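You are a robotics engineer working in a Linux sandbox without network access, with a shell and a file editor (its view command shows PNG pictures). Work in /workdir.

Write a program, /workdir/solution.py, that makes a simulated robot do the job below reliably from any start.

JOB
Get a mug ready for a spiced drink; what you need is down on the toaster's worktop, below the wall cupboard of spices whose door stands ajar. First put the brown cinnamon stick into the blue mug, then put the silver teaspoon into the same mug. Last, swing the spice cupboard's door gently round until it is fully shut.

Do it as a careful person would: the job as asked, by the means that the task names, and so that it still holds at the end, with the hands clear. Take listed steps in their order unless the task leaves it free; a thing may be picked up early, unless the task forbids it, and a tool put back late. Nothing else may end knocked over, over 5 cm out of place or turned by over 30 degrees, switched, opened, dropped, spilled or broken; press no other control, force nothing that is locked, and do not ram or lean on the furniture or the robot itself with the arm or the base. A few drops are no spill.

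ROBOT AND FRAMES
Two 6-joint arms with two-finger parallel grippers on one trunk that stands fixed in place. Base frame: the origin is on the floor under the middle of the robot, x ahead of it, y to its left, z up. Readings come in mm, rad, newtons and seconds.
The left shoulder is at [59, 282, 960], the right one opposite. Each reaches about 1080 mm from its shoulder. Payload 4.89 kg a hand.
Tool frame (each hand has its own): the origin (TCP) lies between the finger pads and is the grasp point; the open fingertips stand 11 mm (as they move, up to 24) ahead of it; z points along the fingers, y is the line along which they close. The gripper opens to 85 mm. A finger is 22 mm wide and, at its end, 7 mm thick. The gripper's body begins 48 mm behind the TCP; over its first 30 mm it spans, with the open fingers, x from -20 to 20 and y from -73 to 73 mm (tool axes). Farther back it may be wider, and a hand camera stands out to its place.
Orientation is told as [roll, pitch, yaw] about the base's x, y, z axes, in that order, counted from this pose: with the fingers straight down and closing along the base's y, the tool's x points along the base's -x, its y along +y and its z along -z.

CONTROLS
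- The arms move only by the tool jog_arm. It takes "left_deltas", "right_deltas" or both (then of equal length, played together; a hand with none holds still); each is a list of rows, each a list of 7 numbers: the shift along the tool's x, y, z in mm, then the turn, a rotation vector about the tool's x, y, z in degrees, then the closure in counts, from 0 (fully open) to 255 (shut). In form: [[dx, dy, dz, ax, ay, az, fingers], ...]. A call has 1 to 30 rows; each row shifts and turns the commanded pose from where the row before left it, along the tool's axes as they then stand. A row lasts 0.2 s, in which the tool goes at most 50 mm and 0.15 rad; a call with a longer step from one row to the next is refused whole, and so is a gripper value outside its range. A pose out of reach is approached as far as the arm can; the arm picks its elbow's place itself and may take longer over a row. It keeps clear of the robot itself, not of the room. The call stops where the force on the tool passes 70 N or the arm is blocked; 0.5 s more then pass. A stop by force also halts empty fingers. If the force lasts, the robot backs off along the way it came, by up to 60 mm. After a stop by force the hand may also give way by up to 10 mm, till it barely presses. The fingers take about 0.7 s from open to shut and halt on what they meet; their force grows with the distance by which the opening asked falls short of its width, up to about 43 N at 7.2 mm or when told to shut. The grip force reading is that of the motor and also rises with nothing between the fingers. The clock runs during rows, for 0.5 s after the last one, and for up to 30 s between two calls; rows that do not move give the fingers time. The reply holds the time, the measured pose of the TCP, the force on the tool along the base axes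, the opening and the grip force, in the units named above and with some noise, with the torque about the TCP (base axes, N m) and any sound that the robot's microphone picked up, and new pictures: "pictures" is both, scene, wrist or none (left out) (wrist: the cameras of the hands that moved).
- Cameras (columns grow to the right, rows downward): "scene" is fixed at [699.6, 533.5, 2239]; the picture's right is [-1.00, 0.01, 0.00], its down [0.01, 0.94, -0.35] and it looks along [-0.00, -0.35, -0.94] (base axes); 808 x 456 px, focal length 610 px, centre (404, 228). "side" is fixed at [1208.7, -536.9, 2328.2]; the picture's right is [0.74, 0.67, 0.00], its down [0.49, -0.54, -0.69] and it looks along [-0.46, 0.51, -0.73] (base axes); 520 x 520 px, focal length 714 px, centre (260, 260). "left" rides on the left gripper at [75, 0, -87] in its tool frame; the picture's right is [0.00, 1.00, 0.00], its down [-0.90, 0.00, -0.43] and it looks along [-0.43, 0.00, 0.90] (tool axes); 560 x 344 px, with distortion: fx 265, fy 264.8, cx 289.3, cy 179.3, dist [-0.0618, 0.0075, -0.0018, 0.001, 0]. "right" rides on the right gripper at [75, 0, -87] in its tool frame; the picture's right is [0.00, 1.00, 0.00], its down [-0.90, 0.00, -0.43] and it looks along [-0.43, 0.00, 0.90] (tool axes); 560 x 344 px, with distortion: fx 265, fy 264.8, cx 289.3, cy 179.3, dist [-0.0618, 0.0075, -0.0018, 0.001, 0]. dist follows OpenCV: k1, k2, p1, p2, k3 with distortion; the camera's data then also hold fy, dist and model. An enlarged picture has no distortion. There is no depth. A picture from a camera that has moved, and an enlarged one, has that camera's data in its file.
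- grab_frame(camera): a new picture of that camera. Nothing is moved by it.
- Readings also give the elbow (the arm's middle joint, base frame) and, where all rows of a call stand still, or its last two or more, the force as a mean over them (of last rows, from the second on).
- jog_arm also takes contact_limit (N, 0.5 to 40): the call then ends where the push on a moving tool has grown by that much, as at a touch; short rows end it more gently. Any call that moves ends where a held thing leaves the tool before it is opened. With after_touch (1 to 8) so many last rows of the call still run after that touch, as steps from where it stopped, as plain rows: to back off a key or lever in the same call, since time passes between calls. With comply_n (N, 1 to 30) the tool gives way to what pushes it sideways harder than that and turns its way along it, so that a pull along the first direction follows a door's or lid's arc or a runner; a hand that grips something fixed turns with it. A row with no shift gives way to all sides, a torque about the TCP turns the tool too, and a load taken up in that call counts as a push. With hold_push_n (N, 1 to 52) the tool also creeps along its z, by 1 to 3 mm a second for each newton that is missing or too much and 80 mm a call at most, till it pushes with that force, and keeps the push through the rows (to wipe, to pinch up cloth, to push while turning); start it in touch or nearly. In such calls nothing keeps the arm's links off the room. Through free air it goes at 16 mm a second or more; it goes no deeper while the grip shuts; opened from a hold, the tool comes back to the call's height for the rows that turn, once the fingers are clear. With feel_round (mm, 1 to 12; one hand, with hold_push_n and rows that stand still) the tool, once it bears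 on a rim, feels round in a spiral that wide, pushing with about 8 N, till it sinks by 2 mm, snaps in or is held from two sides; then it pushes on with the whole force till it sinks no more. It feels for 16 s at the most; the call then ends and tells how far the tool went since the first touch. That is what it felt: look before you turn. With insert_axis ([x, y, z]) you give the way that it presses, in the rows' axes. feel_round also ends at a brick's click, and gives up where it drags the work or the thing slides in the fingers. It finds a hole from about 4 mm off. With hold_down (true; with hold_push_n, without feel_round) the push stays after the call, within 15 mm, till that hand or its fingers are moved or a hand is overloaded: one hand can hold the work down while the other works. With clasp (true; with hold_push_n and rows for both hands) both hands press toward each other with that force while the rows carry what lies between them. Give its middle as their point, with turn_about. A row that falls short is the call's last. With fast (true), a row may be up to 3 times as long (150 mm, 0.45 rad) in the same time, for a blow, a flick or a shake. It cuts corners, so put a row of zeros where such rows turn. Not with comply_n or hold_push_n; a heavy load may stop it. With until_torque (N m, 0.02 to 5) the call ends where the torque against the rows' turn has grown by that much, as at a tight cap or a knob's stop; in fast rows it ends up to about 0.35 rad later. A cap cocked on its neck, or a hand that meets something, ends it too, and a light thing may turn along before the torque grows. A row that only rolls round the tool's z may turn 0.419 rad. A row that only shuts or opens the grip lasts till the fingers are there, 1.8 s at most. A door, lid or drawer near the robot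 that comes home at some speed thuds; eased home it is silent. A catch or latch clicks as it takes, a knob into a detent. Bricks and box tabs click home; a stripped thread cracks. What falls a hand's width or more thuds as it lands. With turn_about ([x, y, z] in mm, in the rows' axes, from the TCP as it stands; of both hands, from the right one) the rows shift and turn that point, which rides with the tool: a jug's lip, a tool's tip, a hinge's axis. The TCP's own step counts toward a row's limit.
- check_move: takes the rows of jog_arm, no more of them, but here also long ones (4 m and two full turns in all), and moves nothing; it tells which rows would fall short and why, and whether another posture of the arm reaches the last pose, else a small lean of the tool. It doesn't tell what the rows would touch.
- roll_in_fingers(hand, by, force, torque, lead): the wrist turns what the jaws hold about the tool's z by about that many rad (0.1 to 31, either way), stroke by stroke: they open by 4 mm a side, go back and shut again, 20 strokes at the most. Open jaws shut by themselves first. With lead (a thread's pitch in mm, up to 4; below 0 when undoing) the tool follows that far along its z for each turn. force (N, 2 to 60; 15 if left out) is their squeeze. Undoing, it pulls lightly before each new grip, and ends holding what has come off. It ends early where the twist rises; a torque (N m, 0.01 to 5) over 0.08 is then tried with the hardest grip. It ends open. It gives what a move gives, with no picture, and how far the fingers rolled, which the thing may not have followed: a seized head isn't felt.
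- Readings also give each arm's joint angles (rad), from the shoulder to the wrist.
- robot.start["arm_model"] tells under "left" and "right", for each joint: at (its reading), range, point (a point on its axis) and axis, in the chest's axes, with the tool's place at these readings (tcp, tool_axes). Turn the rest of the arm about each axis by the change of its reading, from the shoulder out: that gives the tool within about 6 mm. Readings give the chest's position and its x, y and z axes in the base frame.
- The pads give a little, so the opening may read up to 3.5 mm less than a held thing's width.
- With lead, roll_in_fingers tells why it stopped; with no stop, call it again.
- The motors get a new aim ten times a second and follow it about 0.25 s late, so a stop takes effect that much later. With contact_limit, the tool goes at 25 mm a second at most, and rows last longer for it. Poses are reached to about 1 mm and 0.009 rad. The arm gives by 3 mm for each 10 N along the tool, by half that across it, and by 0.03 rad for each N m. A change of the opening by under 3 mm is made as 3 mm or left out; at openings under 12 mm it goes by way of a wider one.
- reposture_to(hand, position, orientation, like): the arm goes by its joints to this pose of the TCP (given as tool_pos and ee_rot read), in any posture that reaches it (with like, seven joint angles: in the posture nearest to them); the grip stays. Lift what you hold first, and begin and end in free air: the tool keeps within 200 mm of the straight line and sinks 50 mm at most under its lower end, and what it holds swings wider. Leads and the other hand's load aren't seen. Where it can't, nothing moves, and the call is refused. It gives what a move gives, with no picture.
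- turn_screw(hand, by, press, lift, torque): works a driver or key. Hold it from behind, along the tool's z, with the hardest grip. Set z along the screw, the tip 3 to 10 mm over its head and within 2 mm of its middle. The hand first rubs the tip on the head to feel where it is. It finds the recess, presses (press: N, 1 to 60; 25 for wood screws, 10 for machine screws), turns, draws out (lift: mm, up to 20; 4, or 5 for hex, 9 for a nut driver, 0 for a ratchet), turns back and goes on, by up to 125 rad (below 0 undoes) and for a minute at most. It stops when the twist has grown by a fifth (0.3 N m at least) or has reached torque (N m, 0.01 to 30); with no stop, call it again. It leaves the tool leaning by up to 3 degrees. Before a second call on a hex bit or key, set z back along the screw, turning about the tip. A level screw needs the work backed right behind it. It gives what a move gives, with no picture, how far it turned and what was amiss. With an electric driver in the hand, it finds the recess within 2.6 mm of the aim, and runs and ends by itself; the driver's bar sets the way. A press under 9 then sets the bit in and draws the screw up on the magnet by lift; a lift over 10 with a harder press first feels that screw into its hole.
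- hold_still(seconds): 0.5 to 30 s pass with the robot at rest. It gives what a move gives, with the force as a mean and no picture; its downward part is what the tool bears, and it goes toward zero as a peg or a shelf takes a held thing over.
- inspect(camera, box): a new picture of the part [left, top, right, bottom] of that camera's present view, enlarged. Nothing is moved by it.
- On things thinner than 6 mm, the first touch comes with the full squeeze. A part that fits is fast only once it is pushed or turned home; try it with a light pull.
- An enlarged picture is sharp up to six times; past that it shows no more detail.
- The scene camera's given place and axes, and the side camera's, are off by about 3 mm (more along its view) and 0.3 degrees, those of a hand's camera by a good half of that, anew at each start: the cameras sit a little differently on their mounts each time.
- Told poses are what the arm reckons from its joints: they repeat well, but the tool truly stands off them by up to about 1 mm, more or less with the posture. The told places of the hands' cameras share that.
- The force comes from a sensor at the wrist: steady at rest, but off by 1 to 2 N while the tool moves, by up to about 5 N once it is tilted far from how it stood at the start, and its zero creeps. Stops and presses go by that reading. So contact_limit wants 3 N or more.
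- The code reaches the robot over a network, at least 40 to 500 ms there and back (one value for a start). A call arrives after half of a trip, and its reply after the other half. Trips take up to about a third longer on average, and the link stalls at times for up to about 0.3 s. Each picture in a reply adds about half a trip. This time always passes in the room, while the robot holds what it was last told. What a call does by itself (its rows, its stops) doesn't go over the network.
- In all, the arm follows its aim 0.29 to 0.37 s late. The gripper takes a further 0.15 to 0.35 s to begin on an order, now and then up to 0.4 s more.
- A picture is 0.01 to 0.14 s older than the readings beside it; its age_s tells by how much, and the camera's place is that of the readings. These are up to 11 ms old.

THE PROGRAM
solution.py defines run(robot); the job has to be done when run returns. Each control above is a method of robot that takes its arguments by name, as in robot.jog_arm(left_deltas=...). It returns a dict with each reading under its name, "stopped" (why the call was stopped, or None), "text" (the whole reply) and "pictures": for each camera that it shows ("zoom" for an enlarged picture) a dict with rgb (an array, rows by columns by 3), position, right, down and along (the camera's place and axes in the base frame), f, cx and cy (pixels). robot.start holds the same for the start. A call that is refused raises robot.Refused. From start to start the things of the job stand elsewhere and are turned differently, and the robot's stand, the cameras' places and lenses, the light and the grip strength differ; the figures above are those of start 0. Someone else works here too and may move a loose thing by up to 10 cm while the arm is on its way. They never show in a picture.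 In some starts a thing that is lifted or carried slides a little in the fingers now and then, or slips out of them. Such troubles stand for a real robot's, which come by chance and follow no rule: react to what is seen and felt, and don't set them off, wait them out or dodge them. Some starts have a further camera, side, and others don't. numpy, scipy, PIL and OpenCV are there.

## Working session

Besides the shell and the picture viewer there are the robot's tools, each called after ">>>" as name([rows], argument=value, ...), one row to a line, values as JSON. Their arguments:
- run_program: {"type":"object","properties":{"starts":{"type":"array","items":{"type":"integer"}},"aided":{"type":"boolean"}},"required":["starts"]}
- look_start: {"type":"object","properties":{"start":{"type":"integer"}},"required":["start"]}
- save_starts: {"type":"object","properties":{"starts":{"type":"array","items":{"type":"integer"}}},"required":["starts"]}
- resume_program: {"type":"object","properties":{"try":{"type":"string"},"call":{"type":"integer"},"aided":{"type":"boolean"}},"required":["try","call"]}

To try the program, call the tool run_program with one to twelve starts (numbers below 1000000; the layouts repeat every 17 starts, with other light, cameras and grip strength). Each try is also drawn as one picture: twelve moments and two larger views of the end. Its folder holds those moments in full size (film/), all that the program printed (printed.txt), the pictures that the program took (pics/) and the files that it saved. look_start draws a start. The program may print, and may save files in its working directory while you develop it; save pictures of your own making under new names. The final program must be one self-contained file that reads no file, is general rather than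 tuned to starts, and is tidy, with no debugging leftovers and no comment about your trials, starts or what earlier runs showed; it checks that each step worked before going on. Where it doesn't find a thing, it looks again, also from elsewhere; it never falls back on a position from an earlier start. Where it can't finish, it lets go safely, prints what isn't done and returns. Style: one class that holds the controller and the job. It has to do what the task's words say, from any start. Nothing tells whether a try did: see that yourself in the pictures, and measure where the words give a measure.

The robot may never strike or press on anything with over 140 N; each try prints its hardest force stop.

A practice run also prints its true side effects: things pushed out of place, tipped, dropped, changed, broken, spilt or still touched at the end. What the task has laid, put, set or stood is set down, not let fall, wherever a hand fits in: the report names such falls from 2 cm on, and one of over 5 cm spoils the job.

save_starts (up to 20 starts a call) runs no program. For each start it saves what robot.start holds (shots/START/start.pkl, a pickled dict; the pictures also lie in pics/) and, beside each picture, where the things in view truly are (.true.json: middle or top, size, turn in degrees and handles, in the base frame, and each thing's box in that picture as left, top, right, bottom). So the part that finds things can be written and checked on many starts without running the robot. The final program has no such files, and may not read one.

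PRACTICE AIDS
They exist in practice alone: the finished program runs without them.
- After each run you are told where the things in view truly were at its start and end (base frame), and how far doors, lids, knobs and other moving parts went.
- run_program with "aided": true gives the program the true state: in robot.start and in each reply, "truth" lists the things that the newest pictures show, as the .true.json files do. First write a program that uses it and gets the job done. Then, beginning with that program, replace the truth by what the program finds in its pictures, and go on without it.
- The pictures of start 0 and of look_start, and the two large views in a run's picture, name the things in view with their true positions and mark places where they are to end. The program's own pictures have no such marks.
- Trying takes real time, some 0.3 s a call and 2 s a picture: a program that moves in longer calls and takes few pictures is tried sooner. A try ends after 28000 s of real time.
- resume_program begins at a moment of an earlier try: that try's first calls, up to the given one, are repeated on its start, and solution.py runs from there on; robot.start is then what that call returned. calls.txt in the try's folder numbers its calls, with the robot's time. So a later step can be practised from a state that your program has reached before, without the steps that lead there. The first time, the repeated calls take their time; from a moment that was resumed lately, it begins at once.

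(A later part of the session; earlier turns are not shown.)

```bash
cd /workdir && cat main.py | sed -n 420,1000p
```

```text
        turn, lean, away = np.array(list(product(np.radians(turns), np.radians(leans), (1, 0.85, 1.15, 1.3)))).T
        poses = np.c_[np.zeros((len(turn), 3)), self.bearing(spot - self.base) + turn, lean]
        poses[:, :3] = spot - np.einsum("ni,nij->nj", CAMERA + distance * np.outer(away, SIGHT), self.axes(poses))
        room = self.clearance(poses, self.gap, self.load).min(0)
        cost = 3 * np.maximum(35 - room, 0) + 20 * (abs(turn - turn[0]) + 2 * abs(lean - lean[0]) + abs(away - 1))
        return poses[np.argmin(cost)]

    def at_door(self, angle, off, reach, turn, share, lean):
        """The pose with the shut fingertips this far off the door's face, when the door is open by that angle."""
        along, out, _ = self.door_axes(angle)
        pose = np.array([0, 0, 0, self.bearing(self.room[1]) + turn + share * max(angle, 0), lean])
        x, y, z = self.axes(pose)
        off += PAD_HALF * abs(x @ out) + PAD_THICK * abs(y @ out)
        pose[:3] = self.from_room(*HINGE, DOOR_FOOT + 60) + reach * along + off * out - TIP * z
        return pose

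    def door_hold(self):
        """The way to hold the hand (reach, turn, share of the door's swing, lean) that leaves it the most room."""
        holds = list(product((400, 350), np.radians([0, 15, -15]), (0.2, 0.5, 0.8), np.radians([70, 85, 55])))
        room = np.min([self.clearance(np.array([self.at_door(angle, 40, *hold) for hold in holds]), SHUT, door=angle)
                       for angle in np.linspace(0, self.door, 6)], (0, 1))
        return holds[np.argmax(np.minimum(room, 35) - 0.05 * np.arange(len(holds)))]

    # ---------------------------------------------------------------- pictures

    @staticmethod
    def project(picture, points):
        """Columns and rows of points in a picture, and whether it holds them."""
        local = (points - picture["position"]) @ np.array([picture[key] for key in ("right", "down", "along")]).T
        x, y = (np.clip(local[..., i] / np.maximum(local[..., 2], 1e-6), -2, 2) for i in (0, 1))
        k1, k2, p1, p2, k3 = picture.get("dist", np.zeros(5))
        r2 = x * x + y * y
        gain = 1 + r2 * (k1 + r2 * (k2 + r2 * k3))
        column = picture["cx"] + picture["f"] * (x * gain + 2 * p1 * x * y + p2 * (r2 + 2 * x * x))
        row = picture["cy"] + picture.get("fy", picture["f"]) * (y * gain + p1 * (r2 + 2 * y * y) + 2 * p2 * x * y)
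        height, width = picture["rgb"].shape[:2]
        inside = (column > 1) & (column < width - 2) & (row > 1) & (row < height - 2)
        return column.astype(np.float32) - 0.5, row.astype(np.float32) - 0.5, inside

    def colours(self, picture, points):
        """Log colours of a hand picture at a grid of points, and which of these the hand leaves in sight."""
        column, row, clear = self.project(picture, points)
        rgb = cv2.remap(picture["rgb"].astype(np.float32), column, row, cv2.INTER_LINEAR)
        balls = self.hand_balls(float(self.reading("gripper_width")), self.load)
        balls = balls[balls[:, 2] > CAMERA[2]]
        centres = self.reading("tool_pos") + balls[:, :3] @ self.tool_axes() - picture["position"]
        rays = (points - picture["position"]).astype(np.float32)
        rays /= np.linalg.norm(rays, axis=-1, keepdims=True)
        for centre, radius in zip(centres.astype(np.float32), balls[:, 3]):
            clear &= rays @ centre < np.sqrt(centre @ centre - (radius + 2) ** 2)
        return np.log(rgb + 12), clear

    @staticmethod
    def tint(picture, channel, share):
        """A percentile of log(red / channel) over the picture's lighter half; the wood sets the high ones."""
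        logs = np.log(picture["rgb"][::2, ::2] + 12.0)
        lit = logs[logs[..., 1] >= np.median(logs[..., 1])]
        return np.percentile(lit[:, 0] - lit[:, channel], share)

    def woodiness(self, picture, points):
        """How much like pale wood the picture is at these points (0 to 1), and which of them are in sight."""
        logs, clear = self.colours(picture, points)
        grey, wood = self.tint(picture, 2, [15, 90])
        warm = (logs[..., 0] - logs[..., 2] - grey) / max(wood - grey, 0.1) * 1.3 - 0.15
        light = (logs[..., 1] - np.log(np.percentile(picture["rgb"][..., 1], 90) + 12) + 1.3) / 0.5
        return np.clip(warm, 0, 1) * np.clip(light, 0, 1), clear

    def blueness(self, picture, points):
        """How much like the mug's glaze the picture is at these points (0 to 1), and which of them are in sight."""
        logs, clear = self.colours(picture, points)
        blue = (self.tint(picture, 2, 80) - logs[..., 0] + logs[..., 2] - 0.24) / 0.32
        return np.where(clear, np.clip(blue, 0, 1), 0.3), clear

    def on_mug(self, picture, points, margin, mug):
        """Which points fall on the body of a mug that stands there, in this picture."""
        camera = np.array(picture["position"])
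        slopes = (points - camera)[..., :2] / np.minimum((points - camera)[..., 2:], -1)
        foot, head = (camera[:2] + slopes * (z - camera[2]) for z in (TOP, MUG_RIM + margin))
        return self.segment_distance(mug[:2], foot, head)[0] < MUG_RADIUS + margin

    @staticmethod
    def disc(size):
        return cv2.getStructuringElement(cv2.MORPH_ELLIPSE, (size, size))

    @staticmethod
    def grid(low, high, cell):
        return np.stack(np.meshgrid(np.arange(low[0], high[0], cell), np.arange(low[1], high[1], cell)), -1)

    @staticmethod
    def match(field, grid, points, weights, turns):
        """Fit a template of weighted points to a map: its score, place and angle."""
        origin, cell = grid[0, 0], grid[0, 1, 0] - grid[0, 0, 0]
        field = field.astype(np.float32)
        coarse, step = cv2.blur(field, (2, 2))[::2, ::2], 2 * cell
        size = np.linalg.norm(points, axis=1).max()
        reach = int(size / step) + 1

        def turned(angle):
            return points @ np.array([[np.cos(angle), np.sin(angle)], [-np.sin(angle), np.cos(angle)]])

        def misfit(guess):
            at = (turned(guess[2] / size) + guess[:2] - origin) / cell
            return -map_coordinates(field, at.T[::-1], order=1) @ weights

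        peaks = []
        for angle in turns:
            kernel = np.zeros((2 * reach + 1,) * 2, np.float32)
            np.add.at(kernel, tuple(np.rint(turned(angle) / step).astype(int).T[::-1] + reach), weights)
            _, peak, _, at = cv2.minMaxLoc(cv2.filter2D(coarse, -1, kernel, borderType=cv2.BORDER_CONSTANT))
            peaks.append((-peak, *(origin + step * np.array(at)), angle * size))
        fits = [minimize(misfit, peak[1:], method="Nelder-Mead",
                         options=dict(initial_simplex=peak[1:] + step * np.eye(4, 3), xatol=0.1, fatol=1e-4))
                for peak in sorted(peaks)[:3]]
        best = min(fits, key=lambda fit: fit.fun)
        return -best.fun, best.x[:2], best.x[2] / size

    def find_worktop(self, picture):
        """Set the room's frame by the worktop's outline; tells whether that was in the picture."""
        grid = self.grid((100, -600), (1300, 900), 5.0)
        wood, clear = self.woodiness(picture, np.dstack([grid, np.full(grid.shape[:2], TOP)]))
        depths = np.array([-30, -20, -10, 10, 20, 30])
        bands = [np.linspace(first, last, 50) + depth * inward for depth in depths for first, last, inward in EDGES[:3]]
        score, middle, angle = self.match(np.where(clear, wood, 0.5), grid, np.vstack(bands) - WORKTOP / 2,
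                                          np.repeat(np.sign(depths), 150) / 450, np.radians(np.arange(-120, 61, 3)))
        self.set_room(*middle, angle)
        marks = []
        for first, last, inward in EDGES:
            strip = np.linspace(first, last, 50)[:, None] + np.arange(-26, 27.0)[:, None] * inward
            points = self.from_room(strip[..., 0], strip[..., 1], TOP)
            wood, clear = self.woodiness(picture, points)
            rise = np.gradient(cv2.blur(wood, (5, 3)), axis=1)
            good = clear.all(1) & (wood[:, -8:].mean(1) > wood.min(1) + 0.35)
            marks += [(*point[:2], *inward, first @ inward) for point in points[np.arange(50), rise.argmax(1)][good]]
        if score < 0.3 or len(marks) < 40:
            return False
        marks = np.array(marks)

        def gaps(guess):
            self.set_room(*guess[:2], guess[2] / 300)
            return ((marks[:, :2] - self.corner[:2]) @ self.room[:2, :2].T * marks[:, 2:4]).sum(1) - marks[:, 4]

        gaps(least_squares(gaps, [*middle, 300 * angle], loss="soft_l1", f_scale=3.0).x)
        return True

    def find_door(self, picture):
        """The opening at which the door's outline lies best on the scene picture's edges, or None if it isn't open."""
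        angles = np.arange(np.radians(10), np.radians(100), 0.008)
        logs = cv2.GaussianBlur(np.log(picture["rgb"] + np.float32(20)), (0, 0), 1.2)
        slopes = np.stack([cv2.Sobel(logs, -1, 1, 0), cv2.Sobel(logs, -1, 0, 1)], -1) / 8
        lines = [np.linspace((DOOR_WIDTH, side, DOOR_FOOT), end, 60) for side in (0, -DOOR_THICK)
                 for end in ((DOOR_WIDTH, side, DOOR_HEAD), (100, side, DOOR_FOOT))]
        points = np.array([lines @ self.door_axes(angle) for angle in angles]) + self.from_room(*HINGE, 0.0)
        column, row, inside = self.project(picture, points)
        along = np.stack([column[..., -1:] - column[..., :1], row[..., -1:] - row[..., :1]], -1)
        along /= np.linalg.norm(along, axis=-1, keepdims=True) + 1e-6
        across = along[..., ::-1] * [1, -1]
        fit = 0
        for shift in range(-6, 7):
            at = np.rint(np.stack([column, row], -1) + shift * across).astype(int)
            slope = slopes[at[..., 1].clip(0, logs.shape[0] - 1), at[..., 0].clip(0, logs.shape[1] - 1)]
            step, drift = (((slope * way[..., None, :]).sum(-1) ** 2).sum(-1) for way in (across, along))
            edge = inside * step / (step + 30 * drift + 0.03 ** 2)
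            fit = np.maximum(fit, edge.mean(-1) * (1 - (shift / 9) ** 2))
        fit = fit.mean(-1)
        return angles[fit.argmax()] if fit.max() > 0.33 and angles[fit.argmax()] > np.radians(14) else None

    def find_mug(self, picture, grid):
        """The score and place of the best blue ring at rim height with blue below it, and what is in sight there."""
        points = self.from_room(grid[..., 0], grid[..., 1], MUG_RIM)
        blue, clear = self.blueness(picture, points)
        radii, weights = (15, 27, 31, 36.5, 38, 43.5), np.array([-0.1, -0.2, -0.3, 0.5, 0.5, -0.3])
        rings = np.vstack([radius * self.way(CIRCLE)[:, :2] for radius in radii])
        score, middle, _ = self.match(blue, grid, rings, np.repeat(weights, len(CIRCLE)) / len(CIRCLE), [0.0])
        place = self.from_room(*middle, 0.0)
        outside = clear & (np.linalg.norm(grid - middle, axis=-1) > MUG_RADIUS + 3)
        body, around = self.on_mug(picture, points, -3, place), self.on_mug(picture, points, 16, place)
        around &= ~self.on_mug(picture, points, 6, place)
        body, around = (blue[outside & part].sum() / ((outside & part).sum() + 100) for part in (body, around))
        return score + 0.3 * (body - around), place, clear

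    def contrasts(self, picture, grid):
        """For the stick and the spoon, how much each spot of the worktop is like it, and which spots can tell."""
        points = self.from_room(grid[..., 0], grid[..., 1], TOP + 4)
        logs, clear = self.colours(picture, points)
        for part in (0.0, 0.15, 0.3, 0.45, 0.6):
            clear &= self.box_distance(self.to_room(points + part * (picture["position"] - points)), FURNITURE[:2]) > 10
        blue = np.uint8(self.tint(picture, 2, 80) - logs[..., 0] + logs[..., 2] > 0.6)
        blue = cv2.morphologyEx(cv2.morphologyEx(blue, cv2.MORPH_OPEN, self.disc(5)), cv2.MORPH_CLOSE, self.disc(25))
        clear &= cv2.dilate(blue, self.disc(11)) == 0
        if MUG in self.places:
            clear &= ~self.on_mug(picture, points, 4, self.places[MUG])
        on_top = clear & (grid > 4).all(-1) & (grid[..., 0] < WORKTOP[0] - 14)
        shades = np.dstack([logs[..., 1], logs[..., 0] - logs[..., 2], logs[..., 0] - logs[..., 1]])
        plain = on_top.astype(np.float32)
        for size in (61, 41, 41):
            sums = cv2.blur(cv2.blur(np.dstack([shades * plain[..., None], plain]), (size, size)), (size, size))
            light, warmth, red = np.moveaxis(shades - sums[..., :3] / (sums[..., 3:] + 1e-6), -1, 0)
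            plain = on_top / (1 + (light / 0.12) ** 4 + (warmth / 0.06) ** 4)
        brown = np.clip(red / 0.2 - 0.4, 0, 1)
        steel = np.linalg.norm([np.maximum(light, 0) / 0.2, np.minimum(light + 0.12, 0) / 0.45,
                                np.minimum(warmth, 0) / 0.12], axis=0)
        steel = np.float32(np.clip(steel - 0.15, 0, 1) * (1 - brown))
        broad = cv2.morphologyEx(np.uint8(clear & (steel > 0.5) & (sums[..., 3] > 1e-4)), cv2.MORPH_OPEN, self.disc(47))
        on_top &= cv2.dilate(broad, self.disc(9)) == 0
        steel = cv2.morphologyEx(steel * on_top, cv2.MORPH_CLOSE, self.disc(11))
        return {STICK: (brown, clear & (sums[..., 3] > 2e-3)), SPOON: (steel, on_top)}

    def find_lying(self, name, grid, field, clear):
        """The score and the (tip, tail) of the best match for the stick or the spoon on the worktop."""
        half, halo = LENGTH[name] / 2, 2.0 if name == SPOON else 0.5
        shape = self.grid((-half - 12, -24), (half + 12.1, 24.1), 1.5).reshape(-1, 2)
        beyond = np.hypot(np.maximum(abs(shape[:, 0]) - half, 0),
                          np.maximum(abs(shape[:, 1]) - np.interp(shape[:, 0] + half, *OUTLINE[name]), 0))
        inner, outer = beyond <= halo, (beyond > halo + 1) & (beyond < halo + 8)
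        weights = inner / inner.sum() - 0.8 * outer / outer.sum()
        known = name in self.places
        believed = self.bearing(np.diff(self.to_room(self.places[name]), axis=0)[0]) if known else 0.0
        fits = [self.match(np.where(clear, field, 0.3), grid, shape[inner | outer], weights[inner | outer],
                           believed + flip + np.radians(np.arange(-90, 90, 5)))
                for flip in ([0, np.pi] if name == SPOON else [0])]
        score, middle, angle = fits[-1] if fits[-1][0] > fits[0][0] + 0.06 * known else fits[0]
        return score, self.from_room(*middle, 0.0) + np.outer([-half, half], self.way(angle) @ self.room)

    def update(self, name, picture, score, place, sight):
        """Weigh a new match against what is known; sight tells how much of the thing at a place the picture shows."""
        known, points = self.places.get(name), np.atleast_2d(place)
        same = known is not None and min(abs(points - known).max(), abs(points[::-1] - known).max()) < 35
        gone = known is None or not same and sight(known) > 0.7
        if score > FOUND[name] and sight(place) > 0.5 and (same or gone or score > 0.6):
            distance = np.linalg.norm(points.mean(0) + MUG_RIM * UP - picture["position"])
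            doubt = max(distance, 220) / sight(place) / min(score / 0.7, 1) ** 2
            if not same or doubt < max(1.2 * self.doubt[name], SURE):
                self.places[name], self.doubt[name] = place, doubt
            if not same and name == MUG:
                self.handle_votes[:] = 0
            return True
        if gone:
            self.places.pop(name, None)
        return False

    def observe(self, picture=None):
        """Update the places of the mug and the lying things by a hand picture; gives it, and the names seen in it."""
        picture = picture or self.robot.grab_frame(camera="left")["pictures"]["left"]
        grid, seen = self.grid((-50, -50), WORKTOP + (50, 90), 1.0), []

        def share(clear, points):
            cells = (self.to_room(points)[:, :2] - grid[0, 0]).T[::-1]
            return map_coordinates(np.float32(clear), cells, order=0).mean()

        score, place, clear = self.find_mug(picture, grid)
        if self.update(MUG, picture, score, place, lambda at: share(clear, at + MUG_RADIUS * self.way(CIRCLE))):
            seen.append(MUG)
            handles = place + self.way(CIRCLE)[:, None] * HANDLE_LINE[:, :1] + HANDLE_LINE[:, 1:] * UP
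            beside = ~self.on_mug(picture, handles, 3, place)
            self.handle_votes += ((self.blueness(picture, handles)[0] - 0.3) * beside).mean(1)
        lying = [name for name in self.waiting if self.load is None or name != self.load[0]]
        maps = self.contrasts(picture, grid) if lying else None
        for name in lying:
            score, ends = self.find_lying(name, grid, *maps[name])
            if self.update(name, picture, score, ends, lambda at: share(maps[name][1], np.linspace(*at, 20))):
                seen.append(name)
        return picture, seen

    def shows_in_mug(self, name, picture):
        """Whether a picture from over the mug shows the stick's brown in it, or a strip across its rim and beyond."""
        def rings(radii):
            return self.places[MUG] + MUG_RIM * UP + np.multiply.outer(radii, self.way(np.arange(180) * np.pi / 90))

        def spread(values, cells):
            return np.max([np.roll(values, shift) for shift in range(-cells, cells + 1)], 0)

        if name == STICK:
            logs, clear = self.colours(picture, rings(np.sqrt(np.linspace(1, 33 ** 2, 30))))
            return (clear & (logs[..., 0] - logs[..., 1] > self.tint(picture, 1, 80) + 0.12)).mean() > 0.01
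        blue, clear = self.blueness(picture, rings(np.arange(33.0, 42.0)))
        covered = spread(np.where(clear, blue, 1).max(0), 2) < 0.5
        logs, clear = self.colours(picture, rings(np.arange(45.0, 56.0)))
        strip = np.minimum(*(np.linalg.norm(logs - np.roll(logs, shift, 1), axis=-1) for shift in (-10, 10)))
        return (covered & (spread(np.median(strip * clear, 0), 3) > 0.3)).any()

    # ---------------------------------------------------------------- moving

    def jog(self, rows, **options):
        """Play rows with the present opening and note what has changed; tells why the arm stopped."""
        fingers = round(255 - 3 * self.gap)
        self.state = self.robot.jog_arm(left_deltas=[[*map(float, row), fingers] for row in rows], **options)
        self.heading = self.pose()[3]
        self.clicked |= "click" in str(self.state.get("heard"))
        if not self.holding():
            self.load = None
        return self.state["stopped"]

    def set_gap(self, gap):
        self.gap = gap
        self.jog(np.zeros((4, 6)))

    def holding(self):
        return self.gap + 1 < self.reading("gripper_width") < 16

    def follow(self, path, step=26.0, **options):
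        """Go along a path, at most a step a row and easing in and out of long ones; tells why the arm stopped."""
        path = np.vstack([self.pose(), path])
        moves = np.diff(path, axis=0)
        lengths = np.maximum(np.linalg.norm(moves[:, :3], axis=1), 260 * np.linalg.norm(moves[:, 3:], axis=1))
        done = np.r_[0, np.cumsum(lengths + 1e-6)]
        calls = int(np.ceil(done[-1] / (26 * step)))
        count = int(np.ceil(done[-1] / calls / step)) + (4 if step > 8 else 0)
        pace = np.minimum(np.minimum(np.arange(count), np.arange(count)[::-1]) + 1, 3 if step > 8 else 1)
        for call in range(calls):
            marks = done[-1] * (call + np.cumsum(pace) / pace.sum()) / calls
            place, axes, rows = self.reading("tool_pos"), self.tool_axes(), []
            for pose in np.stack([np.interp(marks, done, column) for column in path.T], 1):
                turn = Rotation.from_matrix(axes @ self.axes(pose).T).as_rotvec(degrees=True)
                rows.append([*axes @ (pose[:3] - place), *turn])
                place, axes = pose[:3], self.axes(pose)
            stopped = self.jog(rows, **options)
            if stopped:
                return stopped
        return None

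    def go(self, goal):
        """Go to a pose by a free way; tells whether the hand got there."""
        for _ in range(3):
            path = self.plan(self.pose(), goal)
            if path is None:
                return False
            if not self.follow(path) and np.linalg.norm((self.pose() - goal) * SPAN) < 6:
                return True
        return False

    def touch_down(self, pose):
        """Sink from the hover until the fingertips feel the worktop; tells whether nothing else was in the way."""
        self.follow([pose + 5 * RISE], step=5, contact_limit=6)
        if self.pose()[2] > pose[2] + 7:
            return False
        touched = self.follow([pose - 4 * RISE], step=0.7, contact_limit=4)
        if self.pose()[2] > pose[2] + 3:
            return False
        self.follow([self.pose() + 2 * RISE if touched else pose], step=2)
        return True

    def rise(self):
        self.follow([self.pose() + HOVER * RISE], step=10)

    # ---------------------------------------------------------------- the job

    def find_room(self):
        """Find the worktop and the door, if need be with the hand drawn back and turned."""
        pictures, home = self.state["pictures"], self.pose()
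        for turn in (0.0, 0.5, -0.5, None):
            if self.find_worktop(pictures["left"]):
                self.door = self.find_door(pictures["scene"])
                if self.door is not None:
                    self.observe(pictures["left"])
                    return
            if turn is not None:
                self.follow([home + [-90, 0, 0, turn, 0.2]])
                pictures = {name: self.robot.grab_frame(camera=name)["pictures"][name] for name in ("left", "scene")}
        raise RuntimeError("the worktop or the cupboard's door is not in sight")

    def look_at(self, name, turns=TURNS):
        """Observe a thing from close by; gives the picture if it shows the thing."""
        spot = np.atleast_2d(self.places[name]).mean(0) + (MUG_RIM if name == MUG else TOP) * UP
        if not self.go(self.viewpoint(spot, 180 if name == MUG else 220, turns, LEANS)):
            return None
        picture, seen = self.observe()
        return picture if name in seen else None

    def search(self, name):
        """Look over the worktop until the thing's place is known, and look closer if that is in doubt."""
        for spot, *view in [(None,)] + VIEWS:
            if spot and self.go(self.viewpoint(self.from_room(*spot, TOP), *view)):
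                self.observe()
            if name in self.places and self.doubt[name] > SURE:
                self.look_at(name)
            if name in self.places:
                return True
        return False

    def look_into_mug(self, turns=TURNS):
        """A picture from right over the mug, which is followed if it has moved."""
        for offset in (0, 0, 30, -30):
            if MUG not in self.places and not self.search(MUG):
                break
            aim, picture = self.places[MUG], self.look_at(MUG, turns + offset)
            if picture is None:
                self.places.pop(MUG, None)
            elif np.linalg.norm(self.places[MUG] - aim) < 25:
                return picture
        raise RuntimeError(f"the {MUG} is not to be found")

    def is_in_mug(self, name):
        return any(self.shows_in_mug(name, self.look_into_mug(TURNS + turn)) for turn in (0, 60, -60))

    def pick(self, name, grips):
        """Take the thing with the first of these grips that the arm can get to; tells whether it is held."""
        ends = self.places[name]
        for _, pose, load in grips[:4]:
            if self.go(pose + HOVER * RISE):
                break
        else:
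            self.places.pop(name)
            return False
        if name not in self.observe()[1]:
            self.places.pop(name, None)
            return False
        found = self.places[name]
        if np.abs(found - ends).max() > 15:
            return False
        turn = self.wrap(self.bearing(found[1] - found[0]) - self.bearing(ends[1] - ends[0]))
        spin = Rotation.from_rotvec(turn * UP)
        pose = np.array([*found.mean(0) + spin.apply(pose[:3] - ends.mean(0)), pose[3] + turn, pose[4]])
        if MUG not in self.places or self.room_to_grip(pose[None], name)[0] < 6:
            return False
        self.follow([pose + HOVER * RISE], step=8)
        if self.touch_down(pose):
            self.load, self.picked_at = load, pose
            self.set_gap(SQUEEZE[name])
            if self.load is None:
                self.set_gap(OPEN)
            else:
                self.stood.discard(name)
        del self.places[name]
        self.rise()
        return self.load is not None

    def lay_down(self, pose):
        """Lay the load on the worktop at this pose, or else right below, and take the hand off it."""
        arrived = any(self.go(pose + height * RISE) for height in (HOVER, 4 * HOVER))
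        if self.load is not None:
            self.touch_down(pose if arrived else self.pose() - (self.pose()[2] - TOP - TIP) * RISE)
            self.load = None
            self.set_gap(OPEN)
            self.rise()

    def move_aside(self, name):
        """Lay a thing that can't be taken by its tail where it can."""
        grips = self.middle_grips(name)
        if not grips:
            raise RuntimeError(f"the hand has no room to take the {name}")
        if self.pick(name, grips):
            place = self.better_place(self.picked_at, self.load)
            self.lay_down(self.picked_at if place is None else place)

    def come_over_mug(self):
        """Look at the mug once more and bring the load over it; gives the path down, or None."""
        heading = self.insertion(self.load)[0][0, 3]
        self.look_into_mug(TURNS + np.degrees(heading - self.bearing(self.places[MUG] - self.base)))
        if self.load is None:
            return None
        path, cost = self.insertion(self.load)
        return path if cost < 1e3 and self.go(path[0]) and self.load is not None else None

    def stand_in_mug(self):
        """Lower the load into the mug until its tip bears, let go and draw back."""
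        name, tip, _ = self.load
        for sideways in (0, 9, -9, 0):
            path = self.come_over_mug()
            if path is None:
                break
            path[:, :3] += np.outer(np.linspace(0, sideways, len(path)), self.axes(path[0])[1])
            if not self.follow(path[1:-1], step=4, contact_limit=4):
                self.follow([path[-1], path[-1] - 5 * RISE], step=1.2, contact_limit=3)
            pose = self.pose()
            if self.load is None or pose[2] + (tip @ self.axes(pose))[2] < MUG_FLOOR + 25:
                self.load = None
                self.stood.add(name)
                self.set_gap(LOOSE)
            self.follow(np.vstack([path[path[:, 2] > pose[2] + 3][::-1], path[:1]]), step=8)
            if self.load is None:
                break
        if self.load is not None:
            self.lay_down(self.picked_at)

    def put_in_mug(self, name):
        """Get one thing into the mug, starting afresh whenever it has been moved or has slipped."""
        for _ in range(15):
            self.gap = OPEN
            if MUG not in self.places or self.doubt[MUG] > SURE:
                self.look_into_mug()
            for thing in reversed(self.waiting):
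                self.search(thing)
            if name not in self.places:
                if name in self.stood or self.is_in_mug(name):
                    return
                raise RuntimeError(f"the {name} is not to be found")
            if MUG not in self.places:
                continue
            grips = self.tail_grips(name)
            if not grips:
                self.move_aside(name)
            elif self.pick(name, grips):
                self.stand_in_mug()
                self.gap = OPEN
                if name in self.stood and self.is_in_mug(name):
                    return
        raise RuntimeError(f"the {name} could not be held")

    def see_door(self):
        """The door's opening in a new scene picture, or None if no open door shows in it."""
        return self.find_door(self.robot.grab_frame(camera="scene")["pictures"]["scene"])

    def shut_door(self):
        """Push the door round with the fingertips until it is felt and seen to be home, and draw back."""
        self.gap = SHUT
        self.door = self.see_door() or self.door
        for force in (8, 16, 28, 40):
            hold = self.door_hold()
            if not self.go(self.at_door(self.door, 45, *hold)):
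                raise RuntimeError("the arm has no free way to the door")
            self.clicked = False
            arc = [self.at_door(angle, 0, *hold) for angle in np.linspace(self.door, np.radians(4), 12)]
            if not self.follow(arc, step=4, contact_limit=force):
                self.follow([self.at_door(0.0, -28, *hold)], step=1.5, contact_limit=force)
            short = (self.pose() - self.at_door(0.0, 0, *hold))[:3] @ self.door_axes(0.0)[1]
            felt = np.arcsin(np.clip(short / hold[0], 0, 1))
            self.follow([self.at_door(felt, 120, *hold)], step=15)
            seen = self.see_door()
            if abs(short) < 22 and (self.clicked or force > 8 and seen is None):
                return
            self.door = seen or max(felt, np.radians(4))
        raise RuntimeError("the door does not go home")

    def run(self):
        steps = [f"put the {name} into the {MUG}" for name in self.waiting] + ["shut the spice cupboard's door"]
        try:
            self.find_room()
            while self.waiting:
                self.put_in_mug(self.waiting[0])
                self.stood.add(self.waiting[0])
                self.places.pop(self.waiting.pop(0), None)
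                steps.pop(0)
            self.shut_door()
        except (RuntimeError, self.robot.Refused) as trouble:
            print(f"Not done: {'; '.join(steps)}. Reason: {trouble}.")
            if self.load is not None:
                self.lay_down(self.picked_at)


def run(robot):
    SpicedMug(robot).run()
```

```bash
cd /workdir && cat dev.py rep.py && cat main.py dev.py > solution.py && ls runs | tail -20
```

```text
import pickle, time
class Dev(SpicedMug):
    def __init__(self,robot):
        self.log=[];self.T={};self.out=open('dev.txt','w');super().__init__(robot);self.truth(robot.start);self.t0=time.time()
    def p(self,*a): print(*a,file=self.out,flush=True)
    def truth(self,r):
        T={t['name']:t for t in r.get('truth',[])}
        for n in (STICK,SPOON,MUG):
            if n in T and n in self.T and (self.load is None or self.load[0]!=n) and np.abs(np.array(T[n]['centre'])-self.T[n]['centre']).max()>2.5: self.p('   CHANGED',n,self.T[n]['centre'],self.T[n]['yaw'],'->',T[n]['centre'],T[n]['yaw'],T[n]['tilt'])
        if 'spice cupboard door' in T and 'spice cupboard door' in self.T and abs(T['spice cupboard door']['now']-self.T['spice cupboard door']['now'])>.15: self.p('   DOORMOVED',T['spice cupboard door']['now'])
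        self.T.update(T);self.fresh=T;return T
    def err(self,n,place):
        if n not in self.T: return ''
        t=self.T[n];a=np.radians(t['yaw']);c=np.array([*t['centre'][:2],0]);d=self.way(a)
        if n==MUG: return 'e%.1f'%np.linalg.norm(place-c+19.5*d)
        e=place.mean(0)-c;b=self.bearing(place[1]-place[0])-a;b=self.wrap(b) if n==SPOON else self.wrap(2*b)/2
        return 'e%.1f,%.1f,%.0f'%(e@d,np.cross(d,e)[2],np.degrees(b))
    def update(self,n,picture,score,place,sight):
        had=n in self.places;r=super().update(n,picture,score,place,sight)
        self.line+=' | %s %.2f v%.1f %s %s'%(n[:4],score,sight(place),'SEEN' if r else 'LOST' if had and n not in self.places else '',self.err(n,place) if score>.3 else '')
        return r
    def observe(self,picture=None):
        if picture is None:
            r=self.robot.grab_frame(camera='left');self.truth(r);picture=r['pictures']['left']
        import sys
        tag=sys._getframe(1).f_code.co_name
        self.log.append(dict(tag=tag,pic=picture,T=dict(self.T),pose=self.pose(),gap=float(self.reading('gripper_width')),load=self.load,waiting=list(self.waiting),state={k:v for k,v in self.state.items() if k not in('pictures','arm_model')}))
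        self.line='';r=super().observe(picture);self.p('  OBS%d'%(len(self.log)-1),tag,self.line);return r
    def inhand(self):
        n,tip,tail=self.load
        if n not in self.fresh: return ''
        ax=self.tool_axes();t=self.T[n];d=(tail-tip)@ax
        return 'HELD d %s tilt %.0f'%((ax@(t['centre']-self.reading('tool_pos'))-(tip+tail)/2).round(0),t['tilt']-abs(np.degrees(np.arcsin(d[2]/LENGTH[n]))))
    def jog(self,rows,**o):
        s=super().jog(rows,**o);self.truth(self.state)
        import sys
        f=sys._getframe(1)
        while f.f_code.co_name in('follow','go','set_gap','rise','<genexpr>'): f=f.f_back
        self.p('t%.0f'%self.state['time'],f.f_code.co_name,len(rows),self.pose()[:3].round(0),np.degrees(self.pose()[3:]).round(0),'w',self.reading('gripper_width'),self.reading('gripper_force'),(s or '')[11:75],self.state.get('heard') or '',self.inhand() if self.load else '')
        return s
    def plan(self,a,b):
        r=super().plan(a,b)
        if r is None: self.p('  NO PLAN',b.round(2),self.clearance(np.array([a,b]),self.gap,self.load).round().tolist())
        return r
    def pick(self,name,grips):
        self.p('PICK',name,'cost %.0f'%grips[0][0],np.degrees(grips[0][1][3:]).round(),'room %.0f'%self.room_to_grip(grips[0][1][None],name)[0]);r=super().pick(name,grips);self.p('PICKED',r);return r
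    def shows_in_mug(self,n,p):
        r=super().shows_in_mug(n,p);self.p('INMUG',n,r,self.T.get(n,{}).get('centre'));return r
    def see_door(self):
        r=super().see_door();self.p('DOOR',None if r is None else np.degrees(r).round(1));return r
def run(robot):
    d=Dev(robot)
    try: d.run()
    finally:
        pickle.dump(d.log,open('log.pkl','wb'));d.out.close()
        print('obs',len(d.log),'t',d.state['time'],'picks',open('dev.txt').read().count('PICKED'))
import sys,glob,re
for r in sorted(glob.glob('runs/%s_start*'%sys.argv[1]),key=lambda r:int(r.split('start')[1])):
    out=[];mx=0;mt=0
    for l in open(r+'/dev.txt'):
        l=l.rstrip()
        m=re.search(r'HELD d \[(.*)\] tilt (\S+)',l)
        if m and 'stand_in' not in l: mx=max(mx,max(abs(float(x)) for x in m[1].split()));mt=max(mt,abs(float(m[2])))
        if l.startswith('PICK '): w=l.split();out.append('P:'+w[1][:4]+re.search(r'\[.*',l)[0].replace('room ','r').replace('.','').replace('  ',' '))
        elif l.startswith('PICKED False'): out.append('miss')
        elif 'NO PLAN' in l: out.append('NOPLAN')
        elif 'left the tool' in l: out.append('SLIP@'+l.split()[0]+l.split()[1])
        elif 'blocked' in l: out.append('BLOCKED@'+l.split()[0])
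        elif l.startswith('INMUG'): out.append('in:'+('T' if 'True' in l else 'F'))
        elif l.startswith('DOOR '): out.append('door:'+l.split()[1])
        elif 'CHANGED blue' in l: out.append('MUGMOVED')
        elif 'DOORMOVED' in l and not any(o.startswith('door:') for o in out): out.append('DOORMOVED'+l.split()[1])
        elif 'thud' in l: out.append('thud@'+l.split()[0])
        elif 'OBS' in l and ' search' in l: out.append('s')
        elif ' lay_down' in l and out[-1]!='lay': out.append('lay')
        elif 'click' in l: out.append('click')
    print(r[5:],' '.join(out),'| held %.0f,%.0f'%(mx,mt))
009_start5
009_start6
009_start7
009_start8
011_start0
011_start1
012_start10
012_start12
012_start14
012_start2
012_start3
012_start4
012_start5
012_start9
013_start10
013_start12
013_start14
013_start16
013_start3
013_start9
```

>>> run_program(starts=[12,6,7,8,11,13,15], aided=true)

```text
start 12: the program ran to its end; ended at 156 s after 48 calls; force stops 0; side effects: none; picture: runs/014_start12/film.png
truly, at the start (base frame, mm): cinnamon stick middle [579.0, 295.0, 914.0], turned -34.0 degrees; tea mug top [713.0, 349.0, 916.0], turned -42.0 degrees; teaspoon middle [833.0, 236.0, 913.0], turned 71.0 degrees; spice cupboard door middle [820.0, 295.0, 1673.0], turned to 35.0 degrees (shut 0.0, open 100.0); blue mug middle [727.0, 336.0, 956.0], turned -42.0 degrees; cooker front right burner knob middle [400.0, 424.0, 818.0], turned to 0.0 degrees (shut 0.0, open 170.0)
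truly, at the end (base frame, mm): cinnamon stick middle [722.0, 344.0, 950.0], turned -38.0 degrees; tea mug top [713.0, 349.0, 916.0], turned -42.0 degrees; teaspoon middle [723.0, 342.0, 973.0], turned -36.0 degrees; spice cupboard door middle [897.0, 432.0, 1673.0], turned to -0.0 degrees (shut 0.0, open 100.0); turmeric jar middle [834.0, 594.0, 1365.0], turned -68.0 degrees; cumin jar middle [877.0, 553.0, 1365.0], turned -45.0 degrees; oregano jar middle [916.0, 515.0, 1365.0], turned -33.0 degrees; cinnamon jar middle [968.0, 483.0, 1365.0], turned -45.0 degrees; oregano jar middle [958.0, 557.0, 1365.0], turned -27.0 degrees; ginger jar middle [997.0, 430.0, 1365.0], turned -32.0 degrees; cinnamon jar middle [1010.0, 526.0, 1365.0], turned -19.0 degrees; sage jar middle [924.0, 523.0, 1619.0], turned -44.0 degrees; cloves jar middle [896.0, 576.0, 1619.0], turned -47.0 degrees; ginger jar middle [1040.0, 472.0, 1365.0], turned -29.0 degrees; thyme jar middle [1051.0, 406.0, 1365.0], turned -59.0 degrees; stock cubes box middle [971.0, 468.0, 1617.0], turned -40.0 degrees
truly, parts that move: spice cupboard door turns from 0 (shut) to 100 (open) degrees: 35 at the start, -0 to 35 on the way, -0 at the end; cooker front right burner knob turns from 0 (shut) to 170 (open) degrees: 0 at the start, 0 to 0 on the way, 0 at the end; dishwasher program dial turns from 0 (shut) to 240 (open) degrees: 0 at the start, 0 to 0 on the way, 0 at the end; toaster cancel button slides from 0 (shut) to 2 (open) mm: -0 at the start, -0 to -0 on the way, -0 at the end; toaster browning dial turns from 0 (shut) to 250 (open) degrees: 100 at the start, 100 to 100 on the way, 100 at the end; dishwasher start button slides from 0 (shut) to 2 (open) mm: -0 at the start, -0 to -0 on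 the way, -0 at the end; cooker back right burner knob turns from 0 (shut) to 170 (open) degrees: -0 at the start, -0 to -0 on the way, -0 at the end; cooker back left burner knob turns from 0 (shut) to 170 (open) degrees: -0 at the start, -0 to -0 on the way, -0 at the end
obs 9 t 155.2 picks 2

start 6: the program ran to its end; ended at 154 s after 50 calls; force stops 0; side effects: none; picture: runs/014_start6/film.png
truly, at the start (base frame, mm): cinnamon stick middle [727.0, 315.0, 914.0], turned -55.0 degrees; tea mug top [681.0, 452.0, 916.0], turned 27.0 degrees; teaspoon middle [777.0, 160.0, 913.0], turned -150.0 degrees; spice cupboard door middle [855.0, 260.0, 1673.0], turned to 35.0 degrees (shut 0.0, open 100.0); blue mug middle [698.0, 460.0, 956.0], turned 27.0 degrees; cooker front right burner knob middle [435.0, 389.0, 818.0], turned to 0.0 degrees (shut 0.0, open 170.0)
truly, at the end (base frame, mm): cinnamon stick middle [682.0, 451.0, 942.0], turned 6.0 degrees; teaspoon middle [695.0, 450.0, 981.0], turned -1.0 degrees; spice cupboard door middle [933.0, 397.0, 1673.0], turned to -0.0 degrees (shut 0.0, open 100.0); toaster lever middle [982.0, 439.0, 1036.0], slid to -0.0 (shut 0.0, open 76.0); blue mug middle [697.0, 460.0, 956.0], turned 27.0 degrees
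truly, parts that move: spice cupboard door turns from 0 (shut) to 100 (open) degrees: 35 at the start, -0 to 35 on the way, -0 at the end; cooker front right burner knob turns from 0 (shut) to 170 (open) degrees: 0 at the start, 0 to 0 on the way, 0 at the end; dishwasher program dial turns from 0 (shut) to 240 (open) degrees: 0 at the start, 0 to 0 on the way, 0 at the end; dishwasher power button slides from 0 (shut) to 2 (open) mm: -0 at the start, -0 to -0 on the way, -0 at the end; cooker back right burner knob turns from 0 (shut) to 170 (open) degrees: -0 at the start, -0 to -0 on the way, -0 at the end; toaster lever slides from 0 (shut) to 76 (open) mm: -0 at the start, -0 to -0 on the way, -0 at the end; dishwasher start button slides from 0 (shut) to 2 (open) mm: -0 at the start, -0 to -0 on the way, -0 at the end; cooker back left burner knob turns from 0 (shut) to 170 (open) degrees: -0 at the start, -0 to -0 on the way, -0 at the end
obs 9 t 153.7 picks 2

start 7: the program ran to its end; ended at 170 s after 51 calls; force stops 0; side effects: none; picture: runs/014_start7/film.png
truly, at the start (base frame, mm): cinnamon stick middle [844.0, 320.0, 914.0], turned -19.0 degrees; tea mug top [680.0, 433.0, 916.0], turned 176.0 degrees; teaspoon middle [796.0, 204.0, 913.0], turned 130.0 degrees; spice cupboard door middle [820.0, 295.0, 1673.0], turned to 35.0 degrees (shut 0.0, open 100.0); blue mug middle [661.0, 435.0, 956.0], turned 176.0 degrees; cooker front right burner knob middle [400.0, 424.0, 818.0], turned to 0.0 degrees (shut 0.0, open 170.0)
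truly, at the end (base frame, mm): cinnamon stick middle [680.0, 433.0, 941.0], turned 172.0 degrees; teaspoon middle [694.0, 432.0, 982.0], turned -3.0 degrees; spice cupboard door middle [897.0, 432.0, 1673.0], turned to -0.0 degrees (shut 0.0, open 100.0); ginger jar middle [997.0, 430.0, 1365.0], turned -32.0 degrees; thyme jar middle [1051.0, 406.0, 1365.0], turned -59.0 degrees; chilli jar middle [1092.0, 369.0, 1365.0], turned -40.0 degrees; blue mug middle [661.0, 435.0, 956.0], turned 176.0 degrees; toaster lever middle [947.0, 474.0, 1036.0], slid to -0.0 (shut 0.0, open 76.0)
truly, parts that move: spice cupboard door turns from 0 (shut) to 100 (open) degrees: 35 at the start, -0 to 35 on the way, -0 at the end; cooker front right burner knob turns from 0 (shut) to 170 (open) degrees: 0 at the start, 0 to 0 on the way, 0 at the end; toaster lever slides from 0 (shut) to 76 (open) mm: -0 at the start, -0 to -0 on the way, -0 at the end; dishwasher program dial turns from 0 (shut) to 240 (open) degrees: 0 at the start, 0 to 0 on the way, 0 at the end; cooker back right burner knob turns from 0 (shut) to 170 (open) degrees: -0 at the start, -0 to -0 on the way, -0 at the end; dishwasher start button slides from 0 (shut) to 2 (open) mm: -0 at the start, -0 to -0 on the way, -0 at the end
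obs 9 t 169.3 picks 2

start 8: the program ran to its end; ended at 165 s after 53 calls; force stops 0; side effects: none; picture: runs/014_start8/film.png
truly, at the start (base frame, mm): cinnamon stick middle [603.0, 269.0, 914.0], turned 39.0 degrees; tea mug top [677.0, 494.0, 916.0], turned -176.0 degrees; teaspoon middle [760.0, 224.0, 913.0], turned -35.0 degrees; spice cupboard door middle [820.0, 295.0, 1673.0], turned to 35.0 degrees (shut 0.0, open 100.0); blue mug middle [658.0, 493.0, 956.0], turned -176.0 degrees; cooker front right burner knob middle [400.0, 424.0, 818.0], turned to 0.0 degrees (shut 0.0, open 170.0)
truly, at the end (base frame, mm): cinnamon stick middle [687.0, 495.0, 950.0], turned 7.0 degrees; teaspoon middle [692.0, 497.0, 975.0], turned 8.0 degrees; spice cupboard door middle [897.0, 432.0, 1673.0], turned to -0.0 degrees (shut 0.0, open 100.0); turmeric jar middle [834.0, 594.0, 1365.0], turned -68.0 degrees; cumin jar middle [877.0, 553.0, 1365.0], turned -45.0 degrees; oregano jar middle [916.0, 515.0, 1365.0], turned -33.0 degrees; cinnamon jar middle [968.0, 483.0, 1365.0], turned -45.0 degrees; ginger jar middle [997.0, 430.0, 1365.0], turned -32.0 degrees; sage jar middle [924.0, 523.0, 1619.0], turned -44.0 degrees; ginger jar middle [1040.0, 472.0, 1365.0], turned -29.0 degrees; thyme jar middle [1051.0, 406.0, 1365.0], turned -59.0 degrees; stock cubes box middle [971.0, 468.0, 1617.0], turned -40.0 degrees; stock cubes box middle [1007.0, 503.0, 1617.0], turned -39.0 degrees; thyme jar middle [1092.0, 447.0, 1365.0], turned -67.0 degrees; chilli jar middle [1092.0, 369.0, 1365.0], turned -40.0 degrees; toaster lever middle [947.0, 474.0, 1036.0], slid to -0.0 (shut 0.0, open 76.0)
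truly, parts that move: spice cupboard door turns from 0 (shut) to 100 (open) degrees: 35 at the start, -0 to 35 on the way, -0 at the end; cooker front right burner knob turns from 0 (shut) to 170 (open) degrees: 0 at the start, 0 to 0 on the way, 0 at the end; dishwasher program dial turns from 0 (shut) to 240 (open) degrees: 0 at the start, 0 to 0 on the way, 0 at the end; dishwasher start button slides from 0 (shut) to 2 (open) mm: -0 at the start, -0 to -0 on the way, -0 at the end; toaster browning dial turns from 0 (shut) to 250 (open) degrees: 100 at the start, 100 to 100 on the way, 100 at the end; cooker back right burner knob turns from 0 (shut) to 170 (open) degrees: -0 at the start, -0 to -0 on the way, -0 at the end; toaster lever slides from 0 (shut) to 76 (open) mm: -0 at the start, -0 to -0 on the way, -0 at the end
obs 12 t 164.6 picks 2

start 11: the program ran to its end; ended at 203 s after 65 calls; force stops 0; side effects: none; picture: runs/014_start11/film.png
truly, at the start (base frame, mm): cinnamon stick middle [723.0, 305.0, 914.0], turned 165.0 degrees; tea mug top [640.0, 523.0, 916.0], turned 6.0 degrees; teaspoon middle [848.0, 141.0, 913.0], turned -104.0 degrees; spice cupboard door middle [820.0, 295.0, 1673.0], turned to 35.0 degrees (shut 0.0, open 100.0); blue mug middle [658.0, 524.0, 956.0], turned 6.0 degrees; cooker front right burner knob middle [400.0, 424.0, 818.0], turned to 0.0 degrees (shut 0.0, open 170.0)
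truly, at the end (base frame, mm): cinnamon stick middle [654.0, 527.0, 953.0], turned 7.0 degrees; teaspoon middle [649.0, 524.0, 973.0], turned 4.0 degrees; spice cupboard door middle [897.0, 432.0, 1673.0], turned to -0.0 degrees (shut 0.0, open 100.0); turmeric jar middle [834.0, 594.0, 1365.0], turned -68.0 degrees; cumin jar middle [877.0, 553.0, 1365.0], turned -45.0 degrees; oregano jar middle [916.0, 515.0, 1365.0], turned -33.0 degrees; cinnamon jar middle [968.0, 483.0, 1365.0], turned -45.0 degrees; ginger jar middle [997.0, 430.0, 1365.0], turned -32.0 degrees; cinnamon jar middle [1010.0, 526.0, 1365.0], turned -19.0 degrees; sage jar middle [924.0, 523.0, 1619.0], turned -44.0 degrees; ginger jar middle [1040.0, 472.0, 1365.0], turned -29.0 degrees; thyme jar middle [1051.0, 406.0, 1365.0], turned -59.0 degrees; stock cubes box middle [971.0, 468.0, 1617.0], turned -40.0 degrees; stock cubes box middle [1007.0, 503.0, 1617.0], turned -39.0 degrees; thyme jar middle [1092.0, 447.0, 1365.0], turned -67.0 degrees; chilli jar middle [1092.0, 369.0, 1365.0], turned -40.0 degrees
truly, parts that move: spice cupboard door turns from 0 (shut) to 100 (open) degrees: 35 at the start, -0 to 35 on the way, -0 at the end; cooker front right burner knob turns from 0 (shut) to 170 (open) degrees: 0 at the start, 0 to 0 on the way, 0 at the end; cooker back right burner knob turns from 0 (shut) to 170 (open) degrees: -0 at the start, -0 to -0 on the way, -0 at the end; dishwasher program dial turns from 0 (shut) to 240 (open) degrees: 0 at the start, 0 to 0 on the way, 0 at the end; dishwasher start button slides from 0 (shut) to 2 (open) mm: -0 at the start, -0 to -0 on the way, -0 at the end; cooker back left burner knob turns from 0 (shut) to 170 (open) degrees: -0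 at the start, -0 to -0 on the way, -0 at the end; toaster cancel button slides from 0 (shut) to 2 (open) mm: -0 at the start, -0 to -0 on the way, -0 at the end
obs 13 t 202.9 picks 3

start 13: the program ran to its end; ended at 154 s after 47 calls; force stops 0; side effects: none; picture: runs/014_start13/film.png
truly, at the start (base frame, mm): cinnamon stick middle [790.0, 226.0, 914.0], turned -67.0 degrees; tea mug top [726.0, 449.0, 916.0], turned 142.0 degrees; teaspoon middle [677.0, 275.0, 913.0], turned 51.0 degrees; spice cupboard door middle [855.0, 260.0, 1673.0], turned to 35.0 degrees (shut 0.0, open 100.0); blue mug middle [712.0, 461.0, 956.0], turned 142.0 degrees; cooker front right burner knob middle [435.0, 389.0, 818.0], turned to 0.0 degrees (shut 0.0, open 170.0)
truly, at the end (base frame, mm): cinnamon stick middle [738.0, 451.0, 951.0], turned -177.0 degrees; teaspoon middle [738.0, 450.0, 973.0], turned -2.0 degrees; spice cupboard door middle [933.0, 397.0, 1673.0], turned to -0.0 degrees (shut 0.0, open 100.0); turmeric jar middle [870.0, 559.0, 1365.0], turned -68.0 degrees; cumin jar middle [912.0, 517.0, 1365.0], turned -45.0 degrees; oregano jar middle [951.0, 479.0, 1365.0], turned -33.0 degrees; cinnamon jar middle [1003.0, 448.0, 1365.0], turned -45.0 degrees; ginger jar middle [1033.0, 395.0, 1365.0], turned -32.0 degrees; cinnamon jar middle [1046.0, 490.0, 1365.0], turned -19.0 degrees; sage jar middle [960.0, 487.0, 1619.0], turned -44.0 degrees; cloves jar middle [932.0, 540.0, 1619.0], turned -47.0 degrees; ginger jar middle [1075.0, 437.0, 1365.0], turned -29.0 degrees; thyme jar middle [1087.0, 371.0, 1365.0], turned -59.0 degrees; stock cubes box middle [1007.0, 432.0, 1617.0], turned -40.0 degrees; ginger jar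 middle [1115.0, 477.0, 1365.0], turned -39.0 degrees; stock cubes box middle [1042.0, 468.0, 1617.0], turned -39.0 degrees
truly, parts that move: spice cupboard door turns from 0 (shut) to 100 (open) degrees: 35 at the start, -0 to 35 on the way, -0 at the end; cooker front right burner knob turns from 0 (shut) to 170 (open) degrees: 0 at the start, 0 to 0 on the way, 0 at the end; dishwasher program dial turns from 0 (shut) to 240 (open) degrees: 0 at the start, 0 to 0 on the way, 0 at the end; dishwasher power button slides from 0 (shut) to 2 (open) mm: -0 at the start, -0 to -0 on the way, -0 at the end; cooker back right burner knob turns from 0 (shut) to 170 (open) degrees: -0 at the start, -0 to -0 on the way, -0 at the end; dishwasher start button slides from 0 (shut) to 2 (open) mm: -0 at the start, -0 to -0 on the way, -0 at the end; cooker back left burner knob turns from 0 (shut) to 170 (open) degrees: -0 at the start, -0 to -0 on the way, -0 at the end
obs 9 t 153.1 picks 2

start 15: the program ran to its end; ended at 163 s after 49 calls; force stops 0; side effects: none; picture: runs/014_start15/film.png
truly, at the start (base frame, mm): cinnamon stick middle [815.0, 209.0, 914.0], turned -50.0 degrees; tea mug top [764.0, 422.0, 916.0], turned 133.0 degrees; teaspoon middle [693.0, 245.0, 913.0], turned -104.0 degrees; spice cupboard door middle [855.0, 260.0, 1673.0], turned to 35.0 degrees (shut 0.0, open 100.0); blue mug middle [752.0, 436.0, 956.0], turned 133.0 degrees; cooker front right burner knob middle [435.0, 389.0, 818.0], turned to 0.0 degrees (shut 0.0, open 170.0)
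truly, at the end (base frame, mm): cinnamon stick middle [774.0, 423.0, 950.0], turned 179.0 degrees; teaspoon middle [776.0, 424.0, 973.0], turned 4.0 degrees; spice cupboard door middle [933.0, 397.0, 1673.0], turned to -0.0 degrees (shut 0.0, open 100.0); ginger jar middle [1033.0, 395.0, 1365.0], turned -32.0 degrees; chilli jar middle [1127.0, 333.0, 1365.0], turned -40.0 degrees; blue mug middle [752.0, 436.0, 956.0], turned 133.0 degrees; toaster lever middle [982.0, 439.0, 1036.0], slid to -0.0 (shut 0.0, open 76.0)
truly, parts that move: spice cupboard door turns from 0 (shut) to 100 (open) degrees: 35 at the start, -0 to 35 on the way, -0 at the end; cooker front right burner knob turns from 0 (shut) to 170 (open) degrees: 0 at the start, 0 to 0 on the way, 0 at the end; toaster lever slides from 0 (shut) to 76 (open) mm: -0 at the start, -0 to -0 on the way, -0 at the end; dishwasher program dial turns from 0 (shut) to 240 (open) degrees: 0 at the start, 0 to 0 on the way, 0 at the end; dishwasher power button slides from 0 (shut) to 2 (open) mm: -0 at the start, -0 to -0 on the way, -0 at the end; dishwasher start button slides from 0 (shut) to 2 (open) mm: -0 at the start, -0 to -0 on the way, -0 at the end; cooker back right burner knob turns from 0 (shut) to 170 (open) degrees: -0 at the start, -0 to -0 on the way, -0 at the end; cooker back left burner knob turns from 0 (shut) to 170 (open) degrees: -0 at the start, -0 to -0 on the way, -0 at the end
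obs 9 t 162.2 picks 2
```

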